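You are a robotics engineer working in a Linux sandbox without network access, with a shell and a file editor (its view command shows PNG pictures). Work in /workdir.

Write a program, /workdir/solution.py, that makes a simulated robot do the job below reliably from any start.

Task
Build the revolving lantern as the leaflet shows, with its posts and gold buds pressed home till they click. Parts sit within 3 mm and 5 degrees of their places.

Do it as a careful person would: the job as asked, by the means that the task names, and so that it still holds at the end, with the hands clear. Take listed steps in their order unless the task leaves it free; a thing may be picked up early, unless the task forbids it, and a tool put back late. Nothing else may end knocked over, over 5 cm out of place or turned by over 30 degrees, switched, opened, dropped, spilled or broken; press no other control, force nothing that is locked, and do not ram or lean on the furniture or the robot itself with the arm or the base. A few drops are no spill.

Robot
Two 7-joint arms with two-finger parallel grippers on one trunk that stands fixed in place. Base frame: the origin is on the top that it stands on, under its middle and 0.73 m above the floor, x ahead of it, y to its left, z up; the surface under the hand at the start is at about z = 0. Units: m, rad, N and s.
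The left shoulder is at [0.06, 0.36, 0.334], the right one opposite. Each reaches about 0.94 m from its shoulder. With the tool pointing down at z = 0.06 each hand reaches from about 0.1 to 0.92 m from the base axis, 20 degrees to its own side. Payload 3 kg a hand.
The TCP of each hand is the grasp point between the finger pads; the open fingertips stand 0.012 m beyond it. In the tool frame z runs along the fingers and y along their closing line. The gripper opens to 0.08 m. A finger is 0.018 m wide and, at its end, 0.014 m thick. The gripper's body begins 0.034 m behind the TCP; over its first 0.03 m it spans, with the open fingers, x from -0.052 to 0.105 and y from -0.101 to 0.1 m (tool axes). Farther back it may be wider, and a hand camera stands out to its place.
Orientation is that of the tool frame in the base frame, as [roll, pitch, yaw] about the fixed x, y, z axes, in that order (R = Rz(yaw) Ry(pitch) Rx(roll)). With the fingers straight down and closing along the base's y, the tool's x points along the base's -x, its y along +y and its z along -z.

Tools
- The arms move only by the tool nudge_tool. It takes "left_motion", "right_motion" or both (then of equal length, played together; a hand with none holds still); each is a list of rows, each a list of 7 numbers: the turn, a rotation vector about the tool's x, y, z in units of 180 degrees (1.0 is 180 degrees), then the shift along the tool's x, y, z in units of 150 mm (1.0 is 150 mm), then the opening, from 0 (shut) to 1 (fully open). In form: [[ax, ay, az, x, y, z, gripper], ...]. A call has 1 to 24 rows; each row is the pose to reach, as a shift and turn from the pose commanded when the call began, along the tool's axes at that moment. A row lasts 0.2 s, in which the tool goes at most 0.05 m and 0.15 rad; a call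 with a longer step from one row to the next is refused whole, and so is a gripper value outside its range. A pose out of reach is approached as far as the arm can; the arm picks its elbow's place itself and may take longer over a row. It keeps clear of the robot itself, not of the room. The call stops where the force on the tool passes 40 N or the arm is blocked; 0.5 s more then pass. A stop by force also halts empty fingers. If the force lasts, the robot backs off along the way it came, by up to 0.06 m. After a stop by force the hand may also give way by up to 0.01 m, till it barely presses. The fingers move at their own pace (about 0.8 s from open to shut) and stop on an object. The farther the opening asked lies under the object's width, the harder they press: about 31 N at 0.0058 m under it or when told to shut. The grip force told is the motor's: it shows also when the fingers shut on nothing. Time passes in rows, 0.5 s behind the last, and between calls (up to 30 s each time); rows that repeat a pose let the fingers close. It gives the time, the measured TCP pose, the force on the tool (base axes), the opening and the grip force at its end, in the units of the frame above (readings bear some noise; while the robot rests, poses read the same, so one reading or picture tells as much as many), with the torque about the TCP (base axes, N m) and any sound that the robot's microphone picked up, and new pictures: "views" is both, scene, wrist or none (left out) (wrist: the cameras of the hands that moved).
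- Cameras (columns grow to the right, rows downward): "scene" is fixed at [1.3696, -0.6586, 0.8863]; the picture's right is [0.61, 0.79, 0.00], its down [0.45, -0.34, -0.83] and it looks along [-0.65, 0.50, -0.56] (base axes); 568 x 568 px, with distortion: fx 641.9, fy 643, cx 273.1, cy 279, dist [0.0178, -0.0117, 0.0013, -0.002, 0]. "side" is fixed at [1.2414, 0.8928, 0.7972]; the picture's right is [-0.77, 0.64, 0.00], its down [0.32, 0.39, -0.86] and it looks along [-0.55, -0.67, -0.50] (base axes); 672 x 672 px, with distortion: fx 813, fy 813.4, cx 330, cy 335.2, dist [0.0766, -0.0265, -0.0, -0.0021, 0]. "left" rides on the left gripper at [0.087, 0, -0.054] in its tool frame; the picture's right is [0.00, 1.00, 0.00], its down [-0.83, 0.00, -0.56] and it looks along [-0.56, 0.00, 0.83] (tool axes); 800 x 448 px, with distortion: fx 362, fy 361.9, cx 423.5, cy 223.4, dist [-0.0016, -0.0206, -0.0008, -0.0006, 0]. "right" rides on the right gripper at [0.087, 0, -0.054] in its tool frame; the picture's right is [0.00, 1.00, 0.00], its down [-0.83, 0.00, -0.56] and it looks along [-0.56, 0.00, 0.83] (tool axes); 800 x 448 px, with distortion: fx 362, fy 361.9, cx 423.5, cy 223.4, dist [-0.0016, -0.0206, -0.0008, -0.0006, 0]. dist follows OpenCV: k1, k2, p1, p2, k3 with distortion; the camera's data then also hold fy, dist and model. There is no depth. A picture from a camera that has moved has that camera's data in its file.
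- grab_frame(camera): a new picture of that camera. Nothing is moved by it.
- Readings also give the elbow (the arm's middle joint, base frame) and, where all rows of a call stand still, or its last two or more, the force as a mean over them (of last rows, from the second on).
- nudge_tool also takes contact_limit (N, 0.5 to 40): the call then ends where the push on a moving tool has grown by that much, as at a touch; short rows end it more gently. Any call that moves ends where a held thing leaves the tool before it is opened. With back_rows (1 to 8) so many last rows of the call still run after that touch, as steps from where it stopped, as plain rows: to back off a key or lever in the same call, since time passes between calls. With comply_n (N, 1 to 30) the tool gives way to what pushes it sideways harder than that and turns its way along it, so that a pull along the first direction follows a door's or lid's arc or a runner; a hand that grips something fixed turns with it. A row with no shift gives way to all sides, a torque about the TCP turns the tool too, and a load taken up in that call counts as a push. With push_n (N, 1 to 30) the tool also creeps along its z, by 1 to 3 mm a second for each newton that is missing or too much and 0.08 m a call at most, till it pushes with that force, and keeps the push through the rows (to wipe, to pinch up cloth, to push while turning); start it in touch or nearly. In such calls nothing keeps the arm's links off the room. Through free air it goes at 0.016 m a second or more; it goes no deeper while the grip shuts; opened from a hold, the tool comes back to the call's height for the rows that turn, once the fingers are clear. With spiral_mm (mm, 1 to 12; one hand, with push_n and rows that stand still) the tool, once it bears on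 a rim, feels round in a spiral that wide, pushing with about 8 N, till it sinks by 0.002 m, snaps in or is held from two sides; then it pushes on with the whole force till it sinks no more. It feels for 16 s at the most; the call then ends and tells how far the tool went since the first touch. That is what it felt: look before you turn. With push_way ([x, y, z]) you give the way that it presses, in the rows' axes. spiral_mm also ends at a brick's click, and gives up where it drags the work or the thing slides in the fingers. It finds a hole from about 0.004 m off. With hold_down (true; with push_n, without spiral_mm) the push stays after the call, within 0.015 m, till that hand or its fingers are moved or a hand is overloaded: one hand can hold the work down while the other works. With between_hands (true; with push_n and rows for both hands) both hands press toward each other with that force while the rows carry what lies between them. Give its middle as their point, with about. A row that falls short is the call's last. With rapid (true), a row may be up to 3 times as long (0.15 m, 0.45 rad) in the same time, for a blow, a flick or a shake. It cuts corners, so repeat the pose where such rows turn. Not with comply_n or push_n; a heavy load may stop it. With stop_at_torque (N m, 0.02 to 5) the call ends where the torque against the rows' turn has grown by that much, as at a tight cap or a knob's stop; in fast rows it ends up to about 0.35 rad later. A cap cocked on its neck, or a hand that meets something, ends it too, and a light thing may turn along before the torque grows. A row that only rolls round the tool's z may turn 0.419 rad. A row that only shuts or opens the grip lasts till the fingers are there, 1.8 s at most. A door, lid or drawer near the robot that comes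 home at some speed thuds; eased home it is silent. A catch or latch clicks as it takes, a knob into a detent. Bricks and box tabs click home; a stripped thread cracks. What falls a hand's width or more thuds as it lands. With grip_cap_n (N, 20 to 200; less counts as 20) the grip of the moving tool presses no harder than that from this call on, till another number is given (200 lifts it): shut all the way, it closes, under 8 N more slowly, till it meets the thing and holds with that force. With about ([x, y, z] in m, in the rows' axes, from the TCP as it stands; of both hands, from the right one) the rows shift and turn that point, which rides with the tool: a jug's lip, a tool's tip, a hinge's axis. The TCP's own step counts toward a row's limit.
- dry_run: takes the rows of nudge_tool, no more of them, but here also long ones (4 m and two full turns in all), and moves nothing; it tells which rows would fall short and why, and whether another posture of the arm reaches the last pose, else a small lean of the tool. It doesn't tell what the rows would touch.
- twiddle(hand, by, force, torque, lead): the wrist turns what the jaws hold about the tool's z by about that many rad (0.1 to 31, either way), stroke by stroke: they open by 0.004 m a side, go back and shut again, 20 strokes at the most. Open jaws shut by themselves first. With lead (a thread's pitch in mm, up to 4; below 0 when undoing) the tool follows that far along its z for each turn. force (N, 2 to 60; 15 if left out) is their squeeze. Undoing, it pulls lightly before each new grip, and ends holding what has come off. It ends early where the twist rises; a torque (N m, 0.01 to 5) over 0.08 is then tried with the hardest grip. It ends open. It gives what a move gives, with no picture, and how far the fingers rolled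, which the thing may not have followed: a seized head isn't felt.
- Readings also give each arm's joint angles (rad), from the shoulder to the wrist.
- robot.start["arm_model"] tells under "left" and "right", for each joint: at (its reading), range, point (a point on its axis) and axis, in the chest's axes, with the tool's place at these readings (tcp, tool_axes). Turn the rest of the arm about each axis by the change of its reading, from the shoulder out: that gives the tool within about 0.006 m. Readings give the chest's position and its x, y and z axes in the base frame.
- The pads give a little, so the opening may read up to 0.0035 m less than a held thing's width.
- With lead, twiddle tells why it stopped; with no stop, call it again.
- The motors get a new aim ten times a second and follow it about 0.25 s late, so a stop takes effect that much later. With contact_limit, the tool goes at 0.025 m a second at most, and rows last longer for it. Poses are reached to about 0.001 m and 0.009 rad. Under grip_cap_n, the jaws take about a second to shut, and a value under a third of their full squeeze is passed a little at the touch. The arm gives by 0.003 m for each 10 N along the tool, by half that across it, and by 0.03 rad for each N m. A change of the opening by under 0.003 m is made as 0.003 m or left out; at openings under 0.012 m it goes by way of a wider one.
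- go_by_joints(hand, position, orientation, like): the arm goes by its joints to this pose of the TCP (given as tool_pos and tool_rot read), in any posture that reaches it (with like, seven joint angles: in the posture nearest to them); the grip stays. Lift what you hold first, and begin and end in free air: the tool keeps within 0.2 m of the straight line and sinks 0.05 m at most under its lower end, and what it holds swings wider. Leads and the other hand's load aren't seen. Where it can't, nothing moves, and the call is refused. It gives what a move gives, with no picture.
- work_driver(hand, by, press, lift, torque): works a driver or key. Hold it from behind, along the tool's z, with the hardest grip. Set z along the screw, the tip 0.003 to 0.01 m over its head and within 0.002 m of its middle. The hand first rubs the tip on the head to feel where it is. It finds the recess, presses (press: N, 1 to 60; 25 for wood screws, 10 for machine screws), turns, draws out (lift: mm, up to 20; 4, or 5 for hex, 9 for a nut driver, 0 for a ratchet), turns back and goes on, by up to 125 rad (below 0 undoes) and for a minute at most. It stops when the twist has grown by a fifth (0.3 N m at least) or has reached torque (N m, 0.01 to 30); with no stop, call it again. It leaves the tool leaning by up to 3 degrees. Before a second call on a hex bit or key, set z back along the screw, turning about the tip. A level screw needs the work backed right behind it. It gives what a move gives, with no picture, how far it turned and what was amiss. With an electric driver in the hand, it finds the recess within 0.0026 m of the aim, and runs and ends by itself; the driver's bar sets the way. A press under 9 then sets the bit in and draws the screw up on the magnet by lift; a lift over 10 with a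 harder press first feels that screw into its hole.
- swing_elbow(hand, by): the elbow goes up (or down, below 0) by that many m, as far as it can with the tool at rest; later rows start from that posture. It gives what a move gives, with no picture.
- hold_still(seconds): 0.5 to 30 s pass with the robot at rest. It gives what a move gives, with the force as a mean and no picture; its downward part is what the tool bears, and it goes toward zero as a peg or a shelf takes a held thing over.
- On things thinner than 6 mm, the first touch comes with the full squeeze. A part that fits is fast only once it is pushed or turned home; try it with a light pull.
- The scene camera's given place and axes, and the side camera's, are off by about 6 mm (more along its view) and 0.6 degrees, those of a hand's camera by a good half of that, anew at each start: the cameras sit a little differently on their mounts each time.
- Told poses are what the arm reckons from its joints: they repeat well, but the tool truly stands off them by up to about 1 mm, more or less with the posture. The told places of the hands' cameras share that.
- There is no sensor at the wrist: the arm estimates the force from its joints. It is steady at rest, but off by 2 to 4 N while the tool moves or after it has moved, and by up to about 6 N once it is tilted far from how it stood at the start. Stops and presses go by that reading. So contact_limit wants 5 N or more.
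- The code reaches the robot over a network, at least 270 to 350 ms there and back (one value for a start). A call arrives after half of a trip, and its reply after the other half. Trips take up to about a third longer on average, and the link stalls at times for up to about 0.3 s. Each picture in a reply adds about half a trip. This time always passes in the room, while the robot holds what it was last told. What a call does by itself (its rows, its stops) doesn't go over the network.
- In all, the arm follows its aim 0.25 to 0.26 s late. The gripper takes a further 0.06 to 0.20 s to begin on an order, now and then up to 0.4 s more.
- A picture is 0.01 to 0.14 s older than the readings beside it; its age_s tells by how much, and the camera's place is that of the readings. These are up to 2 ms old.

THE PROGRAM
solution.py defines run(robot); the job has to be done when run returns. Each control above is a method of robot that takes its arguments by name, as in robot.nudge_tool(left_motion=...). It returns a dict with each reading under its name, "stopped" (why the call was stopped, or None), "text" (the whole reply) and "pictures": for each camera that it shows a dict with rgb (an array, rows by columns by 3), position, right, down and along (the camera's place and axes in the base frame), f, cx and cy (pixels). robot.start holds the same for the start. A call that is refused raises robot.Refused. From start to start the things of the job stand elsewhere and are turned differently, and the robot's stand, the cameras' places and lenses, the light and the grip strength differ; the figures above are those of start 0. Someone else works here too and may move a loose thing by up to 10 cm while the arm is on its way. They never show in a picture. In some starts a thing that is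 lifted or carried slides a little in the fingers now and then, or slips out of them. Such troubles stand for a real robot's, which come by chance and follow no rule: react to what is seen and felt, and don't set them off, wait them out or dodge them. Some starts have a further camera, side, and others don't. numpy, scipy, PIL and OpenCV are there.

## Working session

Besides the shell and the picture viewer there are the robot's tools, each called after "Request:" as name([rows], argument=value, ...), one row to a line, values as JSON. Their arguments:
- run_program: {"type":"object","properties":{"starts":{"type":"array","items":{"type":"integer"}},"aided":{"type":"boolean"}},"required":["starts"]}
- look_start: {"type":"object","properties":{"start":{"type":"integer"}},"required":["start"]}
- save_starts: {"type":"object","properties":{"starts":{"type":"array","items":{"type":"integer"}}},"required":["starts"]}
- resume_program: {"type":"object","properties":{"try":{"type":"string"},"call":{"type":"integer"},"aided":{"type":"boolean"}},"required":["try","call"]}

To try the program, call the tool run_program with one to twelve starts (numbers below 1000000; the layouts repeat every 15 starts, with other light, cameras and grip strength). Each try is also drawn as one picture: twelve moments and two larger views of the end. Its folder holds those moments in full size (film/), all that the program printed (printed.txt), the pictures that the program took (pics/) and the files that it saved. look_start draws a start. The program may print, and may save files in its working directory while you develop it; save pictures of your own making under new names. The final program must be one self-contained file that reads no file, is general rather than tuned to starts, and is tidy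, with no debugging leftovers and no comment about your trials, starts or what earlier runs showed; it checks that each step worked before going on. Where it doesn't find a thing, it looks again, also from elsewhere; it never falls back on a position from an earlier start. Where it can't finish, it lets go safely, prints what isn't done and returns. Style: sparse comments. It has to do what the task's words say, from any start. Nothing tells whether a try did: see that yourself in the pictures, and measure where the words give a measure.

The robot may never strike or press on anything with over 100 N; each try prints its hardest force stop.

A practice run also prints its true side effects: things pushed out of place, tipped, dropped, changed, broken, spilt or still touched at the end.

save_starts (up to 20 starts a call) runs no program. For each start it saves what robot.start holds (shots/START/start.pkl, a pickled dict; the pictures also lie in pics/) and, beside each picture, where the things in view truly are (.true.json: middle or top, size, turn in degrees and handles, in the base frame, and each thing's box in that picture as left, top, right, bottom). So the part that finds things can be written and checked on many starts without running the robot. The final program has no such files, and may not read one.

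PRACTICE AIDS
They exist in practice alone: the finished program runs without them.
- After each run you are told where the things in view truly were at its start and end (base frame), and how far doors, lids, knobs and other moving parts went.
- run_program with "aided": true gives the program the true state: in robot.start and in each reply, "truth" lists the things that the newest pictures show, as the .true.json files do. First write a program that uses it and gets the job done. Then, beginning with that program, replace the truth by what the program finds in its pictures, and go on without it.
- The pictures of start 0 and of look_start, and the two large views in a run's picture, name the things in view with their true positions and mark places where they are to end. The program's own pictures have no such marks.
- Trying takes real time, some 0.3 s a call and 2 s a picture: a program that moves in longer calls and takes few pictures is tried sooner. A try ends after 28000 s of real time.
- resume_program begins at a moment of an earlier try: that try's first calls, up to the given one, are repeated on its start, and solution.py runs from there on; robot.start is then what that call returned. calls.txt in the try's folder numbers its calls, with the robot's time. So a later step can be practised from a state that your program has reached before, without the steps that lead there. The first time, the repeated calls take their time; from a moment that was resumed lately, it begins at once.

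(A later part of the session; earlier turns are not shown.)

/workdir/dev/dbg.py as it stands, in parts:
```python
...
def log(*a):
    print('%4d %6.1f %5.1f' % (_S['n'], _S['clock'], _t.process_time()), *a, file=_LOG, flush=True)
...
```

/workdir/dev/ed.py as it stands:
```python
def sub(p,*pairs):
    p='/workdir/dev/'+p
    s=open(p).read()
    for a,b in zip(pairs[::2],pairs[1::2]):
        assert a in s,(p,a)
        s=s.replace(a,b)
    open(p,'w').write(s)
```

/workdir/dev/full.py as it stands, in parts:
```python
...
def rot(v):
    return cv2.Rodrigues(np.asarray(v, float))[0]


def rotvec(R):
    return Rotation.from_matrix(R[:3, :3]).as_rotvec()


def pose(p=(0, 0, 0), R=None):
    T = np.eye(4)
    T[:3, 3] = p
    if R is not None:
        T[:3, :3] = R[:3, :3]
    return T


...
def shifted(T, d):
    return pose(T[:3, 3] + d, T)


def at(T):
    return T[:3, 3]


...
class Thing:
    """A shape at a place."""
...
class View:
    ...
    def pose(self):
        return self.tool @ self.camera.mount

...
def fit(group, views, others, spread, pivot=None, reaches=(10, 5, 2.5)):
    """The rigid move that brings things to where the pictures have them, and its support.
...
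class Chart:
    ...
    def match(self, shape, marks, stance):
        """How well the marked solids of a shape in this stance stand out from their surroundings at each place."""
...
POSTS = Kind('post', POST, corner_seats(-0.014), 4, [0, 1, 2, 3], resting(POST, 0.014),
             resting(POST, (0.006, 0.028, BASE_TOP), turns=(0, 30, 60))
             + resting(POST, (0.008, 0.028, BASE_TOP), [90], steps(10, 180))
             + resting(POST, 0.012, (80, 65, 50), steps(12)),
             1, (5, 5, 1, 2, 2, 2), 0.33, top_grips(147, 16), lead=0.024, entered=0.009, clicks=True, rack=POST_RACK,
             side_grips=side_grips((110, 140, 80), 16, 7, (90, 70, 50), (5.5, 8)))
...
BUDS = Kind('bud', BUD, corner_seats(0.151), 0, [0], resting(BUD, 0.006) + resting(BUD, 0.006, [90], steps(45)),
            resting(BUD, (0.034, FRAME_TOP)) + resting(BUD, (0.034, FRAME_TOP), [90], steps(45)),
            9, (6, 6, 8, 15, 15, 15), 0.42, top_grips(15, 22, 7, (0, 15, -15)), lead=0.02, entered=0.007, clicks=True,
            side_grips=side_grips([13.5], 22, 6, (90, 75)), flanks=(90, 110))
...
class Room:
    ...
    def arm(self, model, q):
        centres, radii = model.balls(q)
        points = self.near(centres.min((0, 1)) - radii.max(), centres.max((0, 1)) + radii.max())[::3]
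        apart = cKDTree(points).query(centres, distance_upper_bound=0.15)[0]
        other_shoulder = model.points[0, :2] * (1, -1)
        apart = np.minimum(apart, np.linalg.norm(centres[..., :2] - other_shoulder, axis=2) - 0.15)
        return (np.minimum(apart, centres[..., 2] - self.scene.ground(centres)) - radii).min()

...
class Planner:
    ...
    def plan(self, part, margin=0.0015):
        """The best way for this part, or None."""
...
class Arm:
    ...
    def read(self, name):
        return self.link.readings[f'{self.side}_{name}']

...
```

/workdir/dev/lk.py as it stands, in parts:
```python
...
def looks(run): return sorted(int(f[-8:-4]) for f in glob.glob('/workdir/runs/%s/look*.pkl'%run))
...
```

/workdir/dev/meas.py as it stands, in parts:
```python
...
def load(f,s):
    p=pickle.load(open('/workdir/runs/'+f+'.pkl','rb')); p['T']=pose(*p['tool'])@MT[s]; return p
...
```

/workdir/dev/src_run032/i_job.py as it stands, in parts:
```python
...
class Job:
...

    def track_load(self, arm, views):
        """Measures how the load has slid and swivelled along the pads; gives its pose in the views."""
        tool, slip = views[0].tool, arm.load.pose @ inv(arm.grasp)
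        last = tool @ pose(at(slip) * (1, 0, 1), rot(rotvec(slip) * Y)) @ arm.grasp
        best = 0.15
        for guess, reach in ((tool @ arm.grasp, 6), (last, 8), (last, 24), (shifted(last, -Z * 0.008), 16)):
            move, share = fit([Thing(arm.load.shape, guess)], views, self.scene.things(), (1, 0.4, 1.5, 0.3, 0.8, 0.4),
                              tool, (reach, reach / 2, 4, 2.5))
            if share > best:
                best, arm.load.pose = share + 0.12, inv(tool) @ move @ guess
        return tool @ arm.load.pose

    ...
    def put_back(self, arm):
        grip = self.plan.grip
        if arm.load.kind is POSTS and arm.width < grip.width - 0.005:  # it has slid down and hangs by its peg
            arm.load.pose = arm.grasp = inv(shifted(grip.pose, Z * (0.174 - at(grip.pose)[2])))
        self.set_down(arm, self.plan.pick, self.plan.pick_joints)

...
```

```bash
cd /workdir; for f in runs/0{21,22,23,24,30,31,32}_*/log.txt; do awk -v f=$f '/^.{18}(insert|shift) /{k=$5; g=($0 ~ /pick\([^)]* l[0-3]\) place\([^)]* l[0-3]\)/ && $4=="insert")?"top":"side"} /track_load ->/ && k=="post"{match($0,/open [0-9.]+/); print g, substr($0,RSTART+5,RLENGTH-5)}' $f; done | sort | uniq -c; grep -h -B3 -A12 "the post has slipped$" runs/032_start115[56]/log.txt | cut -c1-175 | grep -v "^--" | head -50
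```

```text
      1 side 15.0
     10 side 15.3
      2 side 15.6
      6 side 15.8
      3 side 15.9
      7 top 15.1
     75 top 15.8
    234 top 15.9
    647 top 16.0
    127 top 16.1
      1 top 5.0
      1 top 5.2
      1 top 5.6
      2 top 5.7
      5 top 5.8
 177  394.0 100.5   track_part -> share 0.69 moved [ 1.2 -0.7 -0.4] 2.6deg ERR [ 1.9 -0.4 -0.6] tilt 0.9/0.0
 179  397.4 100.6   track_part -> share 0.71 moved [-1.   0.6  2. ] 1.2deg ERR [1.  0.3 1.4] tilt 0.3/0.0
 181  401.8 100.6       nudge_tool right lim 8 pos [ 551.3 -419.7  162.4] F [-0.7  0.4  1.3] open 0.0361  []
 183  405.6 100.6   ! insert the post has slipped
 183  405.6 100.6 free_hands 
 185  407.6 100.8   track_load -> slip [-0.8 -0.1 -0.4] [-0.  -0.5 -0. ] open 5.7 ERR [ 1.3 -0.3 -2.2] tilt 0.3/0.0 foot [  76.8 -376.    16.8]
 187  414.1 100.8       nudge_tool right lim 6 pos [ 551.8 -419.7  185. ] F [-0.9 -0.2  1.8] open 0.0057 stopped in row 22 (right hand): the force on the tool changed by as mu
 189  417.5 101.1 insert post right cost 2.3 pick([ 552.4 -419.6  162.4] y90 l1) place([ 543.6 -112.3  171.9] y0 l0)
 192  423.1 101.2   track_part -> share 0.64 moved [-2.6  1.2 -0.5] 0.9deg ERR [0.5 0.9 0.8] tilt 0.7/0.0
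 194  426.7 101.4   track_part -> share 0.76 moved [ 0.1 -0.1  0.3] 0.5deg ERR [0.5 0.8 1.2] tilt 0.5/0.0
 196  430.8 101.4       nudge_tool right lim 8 pos [ 549.8 -417.9  162.1] F [-0.5 -1.6  0.7] open 0.0357  []
 199  435.6 101.5   track_load -> slip [-0.4 -0.1 -0.5] [ 0.   0.1 -0. ] open 16.0 ERR [0.6 0.8 2. ] tilt 0.7/0.0 foot [  73.8 -374.9   36.9]
 201  440.8 102.0   track_lantern -> share 0.69 moved [-0.  -0.3  0.4] 0.1deg ERR [0.4 0.2 9.3] tilt 0.0/0.0 yaw 0.19
 201  440.8 102.2   track_load -> slip [ 0.6 -0.  -1. ] [ 0.  -0.4 -0. ] open 16.0 ERR [0.2 0.8 1.2] tilt 0.5/1.0 foot [ 68.4 -66.9  20.9]
 202  443.1 102.2       nudge_tool right lim 10 pos [ 544.3 -113.8  197.1] F [0.7 0.2 0.2] open 0.016  []
 203  444.1 102.6   track_lantern -> share 0.67 moved [-0.1 -0.2 -0.1] 0.1deg ERR [0.3 0.  9.2] tilt 0.1/0.0 yaw 0.12
 110  274.1  74.6   track_part -> share 0.54 moved [ 0.7  0.5 -0.5] 2.0deg ERR [0.5 1.5 1.1] tilt 0.4/0.0
 112  277.8  74.7   track_part -> share 0.67 moved [-0.2 -0.4  0.6] 0.7deg ERR [0.3 1.1 1.7] tilt 0.2/0.0
 114  282.0  74.7       nudge_tool right lim 8 pos [ 550.2 -208.6  162.3] F [ 0.2  1.  -0.2] open 0.036  []
 116  286.1  74.7   ! insert the post has slipped
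 116  286.1  74.7 free_hands 
 118  288.3  74.9   track_load -> slip [-0.7  0.4 -1. ] [-0.1  0.   0. ] open 5.8 ERR [-0.4  1.6 -0.6] tilt 0.2/0.0 foot [  74.1 -264.8   16.6]
 120  295.1  74.9       nudge_tool right lim 6 pos [ 551.6 -209.5  186.8] F [ 0.1  0.8 -0.6] open 0.0059 stopped in row 22 (right hand): the force on the tool changed by as mu
 122  298.5  75.9 insert post left cost 4.4 pick([ 551.2 -208.9  162.7] y-91 l0) place([542.8 124.1 172.7] y-90 l0)
 123  301.2  75.9 park right
 124  303.7  76.0   ! cross the left arm has no clear way
 127  309.4  76.1   track_part -> share 0.43 moved [-0.  -1.5 -0. ] 0.5deg ERR [0.3 0.5 1.7] tilt 0.3/0.0
 129  313.3  76.3   track_part -> share 0.76 moved [-0.8  0.1  0.2] 0.4deg ERR [-0.5  0.6  1.9] tilt 0.3/0.0
 131  318.3  76.3       nudge_tool left lim 8 pos [ 550.5 -211.1  163.4] F [ 0.3  0.2 -1.1] open 0.0357  []
 134  323.6  76.5   track_load -> slip [-0.5 -0.1  0.2] [ 0.   0.1 -0. ] open 16.0 ERR [-0.7 -0.1  2.1] tilt 0.7/0.0 foot [  74.9 -265.2   35.3]
 139  334.8  76.8   track_lantern -> share 0.63 moved [ 0.2 -0.3 -0.2] 0.1deg ERR [0.2 0.6 9.5] tilt 0.0/0.0 yaw 0.05
 139  334.8  76.9   track_load -> slip [-0.6 -0.1  0.3] [-0.2  0.  -0.1] open 16.0 ERR [-0.7 -0.1  0.9] tilt 0.2/0.0 foot [67.4 68.6 21.4]
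```

```bash
cd /workdir/dev; git status 2>/dev/null | head -1; grep -c likely_grasp src/i_job.py; cat > e1.py <<'E'
from ed import sub
s=open('src/i_job.py').read()
a=s.index('    def track_load'); b=s.index('            move, share = fit([Thing(arm.load.shape')
sub('src/i_job.py',s[a:b],'''    def likely_grasp(self, arm):
        """The load's pose as gripped. The opening shows if a post has slid down to its top edge or to its peg."""
        grip = self.plan.grip
        loss = (grip.width - arm.read('opening')) * (arm.load.kind is POSTS)
        sag = 0.174 - at(grip.pose)[2] if loss > 0.005 else 0.018 * (loss > 0.0005 and grip in POSTS.grips)
        return arm.grasp @ pose(-Z * sag)

    def track_load(self, arm, views):
        """Measures how the load has slid and swivelled along the pads; gives its pose in the views."""
        tool, grasp = views[0].tool, self.likely_grasp(arm)
        slip = arm.load.pose @ inv(grasp)
        last = tool @ pose(at(slip) * (1, 0, 1), rot(rotvec(slip) * Y)) @ grasp
        guesses, best = [(tool @ grasp, 6), (last, 8), (last, 24)], 0.15
        if arm.load.kind is not BUDS:  # reflections on a bud can look like such a slide
            guesses.append((shifted(last, -Z * 0.008), 16))
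        for guess, reach in guesses:
''','''        grip = self.plan.grip
        if arm.load.kind is POSTS and arm.width < grip.width - 0.005:  # it has slid down and hangs by its peg
            arm.load.pose = arm.grasp = inv(shifted(grip.pose, Z * (0.174 - at(grip.pose)[2])))
''','''        if arm.load.kind is POSTS:
            arm.load.pose = self.likely_grasp(arm)
''')
E
python3 e1.py; cd ..; n=$(grep -n "^ 431" runs/032_start1146/log.txt | tail -1 | cut -d: -f1); sed -n "$n,$((n+24))p" runs/032_start1146/log.txt | cut -c1-185
```

```text
0
 431  940.8 141.5 insert bud left cost 5.4 pick([592.2 465.1  27.7] y-0 l5) place([406.4  32.3 205.1] y-105 l90)
 436  950.1 141.7   track_part -> share 0.57 moved [-0.3  2.4 -0. ] 8.2deg ERR [ 0.5 -1.1  0.1] tilt 90.0/90.0
 438  953.7 141.9   track_part -> share 0.55 moved [ 0.4 -0.2  0.3] 5.1deg ERR [ 0.5 -1.2  0.1] tilt 90.0/90.0
 440  957.8 141.9       nudge_tool left lim 8 pos [591.1 467.6  27.2] F [ 1.4  1.3 -0.1] open 0.0343  []
 443  962.5 142.0   track_load -> slip [-0.1 -0.2 -0.4] [ 0. -0. -0.] open 20.3 ERR [ 0.1 -0.6  0.5] tilt 90.1/90.0 foot [128.5 363.9  42. ]
 449  976.7 143.1   track_lantern -> share 0.44 moved [ 2.3  2.  -0.7] 1.9deg ERR [-0.4 -1.4  9.8] tilt 0.0/0.0 yaw -1.94
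 449  976.7 143.1   track_load -> slip [-0.3 -0.2 -0.1] [0. 0. 0.] open 20.3 ERR [-0.5 -1.   0.3] tilt 0.3/0.0 foot [-67.9 -71.9 183.4]
 450  979.7 143.1       nudge_tool left lim 10 pos [406.9  36.6 224.8] F [0.  0.6 1.1] open 0.0203  []
 451  980.7 144.2   track_lantern -> share 0.42 moved [ 0.3  0.1 -0. ] 0.0deg ERR [-0.  -1.3  9.8] tilt 0.0/0.0 yaw -1.93
 451  980.7 144.3   track_load -> slip [-0.3 -0.2 -0.1] [0.  0.1 0. ] open 20.3 ERR [-0.4 -1.2 -0.2] tilt 0.2/0.0 foot [-68.2 -68.2 171. ]
 452  984.8 144.3       nudge_tool left lim 7 pos [406.4  36.4 206.6] F [-1.6  1.5  0.2] open 0.0203  []
 453  986.8 144.3       nudge_tool left lim 36 pos [406.   37.1 204.3] F [-2.8  1.  28.8] open 0.0203  ['heard: snap']
 456  991.7 144.3   insert -> share 0.42 moved [ 0.3  0.1 -0. ] 0.0deg
 456  991.7 145.1 insert bud left cost 7.1 pick([630.1 605.4  16.9] y-45 l15) place([543.6  29.6 205.8] y-92 l75)
 462 1005.5 145.3   track_part -> share 0.48 moved [ 0.5 -1.2 -0.1] 3.1deg ERR [ 0.3 -1.3  0.1] tilt 90.0/90.0
 464 1009.0 145.5   track_part -> share 0.42 moved [ 0.2 -0.1 -0.1] 2.7deg ERR [ 0.2 -1.1  0.1] tilt 90.0/90.0
 466 1013.1 145.5       nudge_tool left lim 8 pos [630.5 604.8  17. ] F [2.  0.8 0.2] open 0.0343  []
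 469 1017.7 145.6   track_load -> slip [ 0.3 -0.1  1.3] [0.  0.1 0. ] open 20.3 ERR [-0.  -1.  -0.6] tilt 89.9/90.0 foot [145.7 493.5  29.7]
 474 1027.3 146.8   track_lantern -> share 0.39 moved [-0.2  0.  -0. ] 0.0deg ERR [-0.3 -1.3  9.8] tilt 0.0/0.0 yaw -1.96
 474 1027.3 146.9   track_load -> slip [-0.  -0.2  0.1] [-0.   0.  -0.1] open 20.3 ERR [-0.7 -0.7  0.1] tilt 0.1/1.0 foot [ 67.8 -68.1 183.4]
 475 1030.4 146.9       nudge_tool left lim 10 pos [543.3  29.5 225.5] F [-2.8  1.8 -0.7] open 0.0203  []
 476 1031.5 148.2   track_lantern -> share 0.39 moved [ 0.1 -0.1  0.2] 0.0deg ERR [-0.2 -1.4 10. ] tilt 0.0/0.0 yaw -1.94
 476 1031.5 148.2   track_load -> slip [-0.  -0.2  0.1] [-0.   0.  -0.1] open 20.3 ERR [-0.8 -0.7 -0.2] tilt 0.1/1.0 foot [ 67.5 -68.  170.9]
 477 1035.7 148.2       nudge_tool left lim 7 pos [543.6  29.5 207.2] F [-2.9  4.  -0.7] open 0.0203  []
 478 1037.7 148.2       nudge_tool left lim 36 pos [543.2  29.9 205.6] F [-3.1  2.1 21.8] open 0.0203  ['heard: snap']
```

```bash
cd /workdir; n=$(grep -n "^ 406" runs/032_start1146/log.txt | tail -1 | cut -d: -f1); sed -n "$n,$((n+15))p" runs/032_start1146/log.txt | cut -c1-200; cd dev; python3 - <<'E'
from lk import *
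for n in looks('032_start1146'):
    if 405<n<452:
        d=pickle.load(open('/workdir/runs/032_start1146/look%04d.pkl'%n,'rb'))
        print(n,[(t['centre'],t['yaw']) for t in d['truth'] if 'base' in t['name']],{k:np.round(v,2).tolist() for k,v in d['joints'].items() if k=='left'})
E
sed -n 420,450p ../runs/032_start1146/calls.txt
```

```text
 406  891.5 136.9 insert bud left cost 5.2 pick([571.4 384.3  26.6] y-45 l0) place([544.7 174.8 205.1] y75 l90)
 412  903.2 137.1   track_part -> share 0.57 moved [ 0.9 -0.9  0. ] 10.2deg ERR [ 0.7 -0.3  0.1] tilt 90.0/90.0
 414  906.7 137.2   track_part -> share 0.51 moved [ 0.2 -0.7  0. ] 3.5deg ERR [ 0.6 -0.8  0.1] tilt 90.0/90.0
 416  910.8 137.3       nudge_tool left lim 8 pos [571.8 383.5  27. ] F [ 2.1  0.6 -0.8] open 0.0343  []
 419  915.8 137.3   track_load -> slip [-0.2 -0.2 -0.2] [ 0.  0. -0.] open 20.3 ERR [-0.  -0.8 -0.2] tilt 90.0/90.0 foot [104.4 271.2  42.2]
 424  924.9 138.9   track_lantern -> share 0.45 moved [-0.2  0.1 -0.2] 0.0deg ERR [ 0.4 -1.4 10.5] tilt 0.0/0.0 yaw -0.06
 424  924.9 139.0   track_load -> slip [-0.1 -0.2 -0.3] [ 0. -0.  0.] open 20.3 ERR [ 0.2 -0.6  1. ] tilt 0.3/0.0 foot [ 68.6  67.9 183.5]
 425  928.4 139.0       nudge_tool left lim 10 pos [544.  175.  224.5] F [ 2.  -0.8 -1.6] open 0.0203  []
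 426  929.4 140.5   track_lantern -> share 0.43 moved [-0.  0.  0.] 0.0deg ERR [ 0.3 -1.4 10.5] tilt 0.0/0.0 yaw -0.04
 426  929.4 140.6   track_load -> slip [ 0.  -0.2 -0.4] [0. 0. 0.] open 20.3 ERR [ 0.6 -1.   0.9] tilt 0.2/0.0 foot [ 68.2  67.4 171.4]
 427  934.3 140.6       nudge_tool left lim 7 pos [544.2 175.3 206.5] F [ 1.1 -0.4 -0.7] open 0.0203  []
 428  936.3 140.6       nudge_tool left lim 36 pos [544.  175.9 204.2] F [ 2.8  0.6 24.8] open 0.0203  ['heard: snap']
 431  940.8 140.6   insert -> share 0.43 moved [-0.  0.  0.] 0.0deg
 431  940.8 141.5 insert bud left cost 5.4 pick([592.2 465.1  27.7] y-0 l5) place([406.4  32.3 205.1] y-105 l90)
 436  950.1 141.7   track_part -> share 0.57 moved [-0.3  2.4 -0. ] 8.2deg ERR [ 0.5 -1.1  0.1] tilt 90.0/90.0
 438  953.7 141.9   track_part -> share 0.55 moved [ 0.4 -0.2  0.3] 5.1deg ERR [ 0.5 -1.2  0.1] tilt 90.0/90.0
412 [([0.475, 0.105, 0.03], 90.0)] {'left': [-0.12, 0.38, -0.01, 2.16, 0.01, 0.59, -0.92]}
414 [([0.475, 0.105, 0.03], 90.0)] {'left': [-0.06, 0.34, 0.01, 2.35, -0.01, 0.45, -0.83]}
419 [([0.475, 0.105, 0.03], 90.0)] {'left': [-0.04, 0.34, -0.01, 2.35, 0.01, 0.45, -0.85]}
424 [([0.475, 0.105, 0.03], 90.0)] {'left': [-0.12, 0.45, 0.07, 2.1, 1.29, 1.72, 0.58]}
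426 [([0.475, 0.105, 0.03], 90.0)] {'left': [-0.12, 0.48, 0.07, 2.1, 1.28, 1.72, 0.55]}
436 [([0.478, 0.107, 0.03], 88.0)] {'left': [-0.23, 0.42, -0.08, 2.08, 0.01, 0.73, -0.31]}
438 [([0.478, 0.107, 0.03], 88.0)] {'left': [-0.16, 0.4, -0.04, 2.25, 0.03, 0.5, -0.22]}
443 [([0.478, 0.107, 0.03], 88.0)] {'left': [-0.17, 0.4, -0.03, 2.25, 0.03, 0.49, -0.22]}
449 [([0.478, 0.107, 0.03], 88.0)] {'left': [1.11, 0.63, 0.01, 1.77, -0.87, 2.11, -0.54]}
451 [([0.478, 0.107, 0.03], 88.0)] {'left': [1.11, 0.65, 0.01, 1.78, -0.86, 2.09, -0.51]}
420 918.1 s nudge_tool
421 920.4 s go_by_joints
422 922.4 s go_by_joints
423 923.9 s nudge_tool
424 924.9 s nudge_tool
425 928.4 s nudge_tool
426 929.4 s nudge_tool
427 934.3 s nudge_tool
428 936.3 s nudge_tool
429 937.5 s nudge_tool
430 938.7 s nudge_tool
431 940.8 s nudge_tool
432 942.6 s nudge_tool
433 944.6 s go_by_joints
434 946.5 s go_by_joints
435 949.1 s nudge_tool
436 950.1 s nudge_tool
437 952.6 s nudge_tool
438 953.7 s nudge_tool
439 955.4 s nudge_tool
440 957.8 s nudge_tool
441 959.0 s nudge_tool
442 961.4 s nudge_tool
443 962.5 s nudge_tool
444 965.4 s go_by_joints
445 968.1 s nudge_tool
446 970.2 s go_by_joints
447 972.3 s go_by_joints
448 974.9 s nudge_tool
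449 976.7 s nudge_tool
450 979.7 s nudge_tool
```

```bash
cd /workdir/dev; cat > t66.py <<'E'
import pickle,glob,re,numpy as np,sys
for f in sorted(glob.glob('/workdir/runs/0[23]*/log.txt')):
    run=f.split('/')[-2]
    if run[:3] not in sys.argv[1:]: continue
    L=open(f).read().split('\n'); last=None; first=None; ev=[]
    for g in sorted(glob.glob(f[:-7]+'look*.pkl')):
        n=int(g[-8:-4])
        try: d=pickle.load(open(g,'rb'))
        except Exception: continue
        b=[t for t in d['truth'] if 'lantern base' in t['name']]
        if not b: continue
        b=np.r_[np.array(b[0]['centre'][:2])*1e3,b[0]['yaw']]
        if first is None: first=b
        if last is not None and (np.linalg.norm(b[:2]-last[1][:2])>1.9 or abs(b[2]-last[1][2])>1.5):
            step=[l for l in L if re.match(r'.{18}(insert|shift) ',l) and int(l[:4])<=last[0]]
            ev.append('    %d-%d %s %s'%(last[0],n,b-last[1],step[-1][18:125] if step else ''))
        last=n,b
    if last and (ev or np.linalg.norm((last[1]-first)[:2])>2.3): print(run,last[1]-first); print('\n'.join(ev))
E
time python3 t66.py 021 023 024 030 032; cat ../start0/pics/000_scene.true.json 2>/dev/null | head -c 600; ls ../start0/pics ../shots/0/pics
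```

```text
021_start1054 [ 3. -2.  1.]
    507-524 [ 2. -2.  2.] insert bud right cost 5.4 pick([476.1  19.7 205. ] y90 l0) place([ 542.6 -114.7  205.4] y89 l0)
023_start1078 [-1.  3.  1.]
    389-401 [-3.  2.  2.] insert bud left cost 5.8 pick([447.8 354.1  26.6] y53 l0) place([405.9 125.4 204.1] y105 l90)
    417-426 [ 2.  1. -1.] insert bud left cost 5.4 pick([430.8 456.4  26.6] y90 l0) place([543.3 125.8 205.3] y75 l90)
024_start1098 [ 2.  1. -1.]
    530-541 [ 2.  1. -1.] insert bud left cost 5.4 pick([550.7 376.6  26.6] y90 l0) place([544.1 125.6 204.4] y75 l90)
030_start1125 [ 2.  1. -2.]
    495-506 [ 2.  1. -2.] insert bud left cost 5.7 pick([549.3 175.2  26.6] y-180 l0) place([542.9  27.3 204.8] y75 l90)
032_start1146 [ 3.  2. -2.]
    426-436 [ 3.  2. -2.] insert bud left cost 5.2 pick([571.4 384.3  26.6] y-45 l0) place([544.7 174.8 205.1] y75 l90)
032_start1148 [-2. -2.  2.]
    467-474 [-2. -2.  2.] insert bud right cost 8.5 pick([430.5 153.9  28.9] y135 l15) place([ 406.7 -119.4  206. ] y90 l75)
../shots/0/pics:
000_left.json
000_left.png
000_left.true.json
000_right.json
000_right.png
000_right.true.json
000_scene.json
000_scene.png
000_scene.true.json
000_side.json
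000_side.png
000_side.true.json

../start0/pics:
000_left.json
000_left.png
000_right.json
000_right.png
000_scene.json
000_scene.png
000_side.json
000_side.png
real	0m10.036s
user	0m1.956s
sys	0m4.149s
```

View /workdir/runs/032_start1146/film.png

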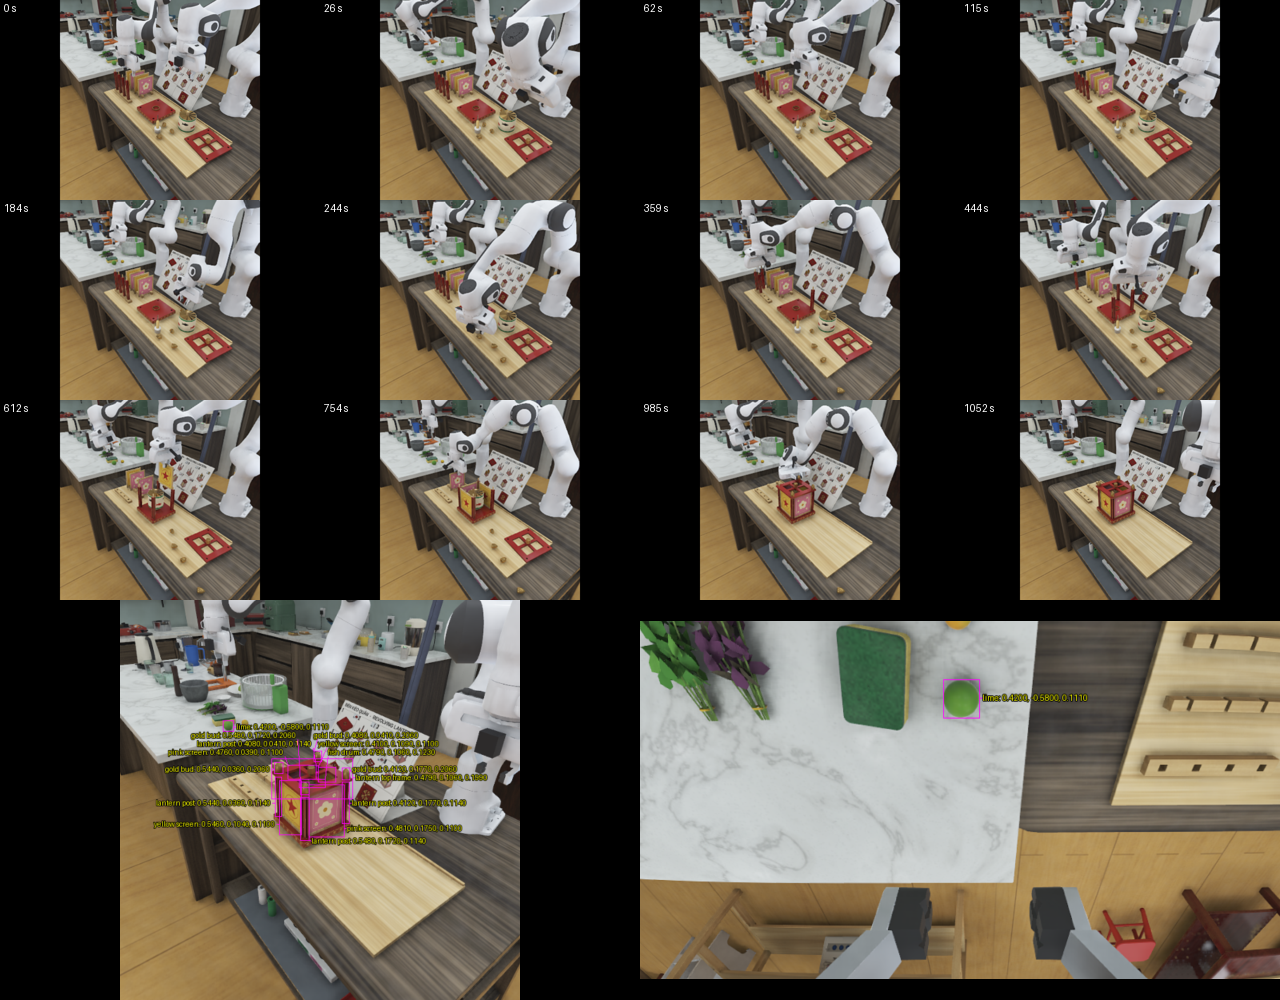

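```bash
cd /workdir; wc -l dev/src/*; cat dev/build.sh
```

```text
  116 dev/src/a_core.py
  129 dev/src/b_kin.py
  130 dev/src/c_shapes.py
  230 dev/src/d_sight.py
  121 dev/src/e_search.py
  152 dev/src/f_kit.py
  313 dev/src/g_scene.py
  192 dev/src/h_arm.py
  492 dev/src/i_job.py
 1875 total
#!/bin/sh
cd /workdir && cat dev/src/*.py > dev/full.py && cat dev/full.py "$@" > solution.py
```

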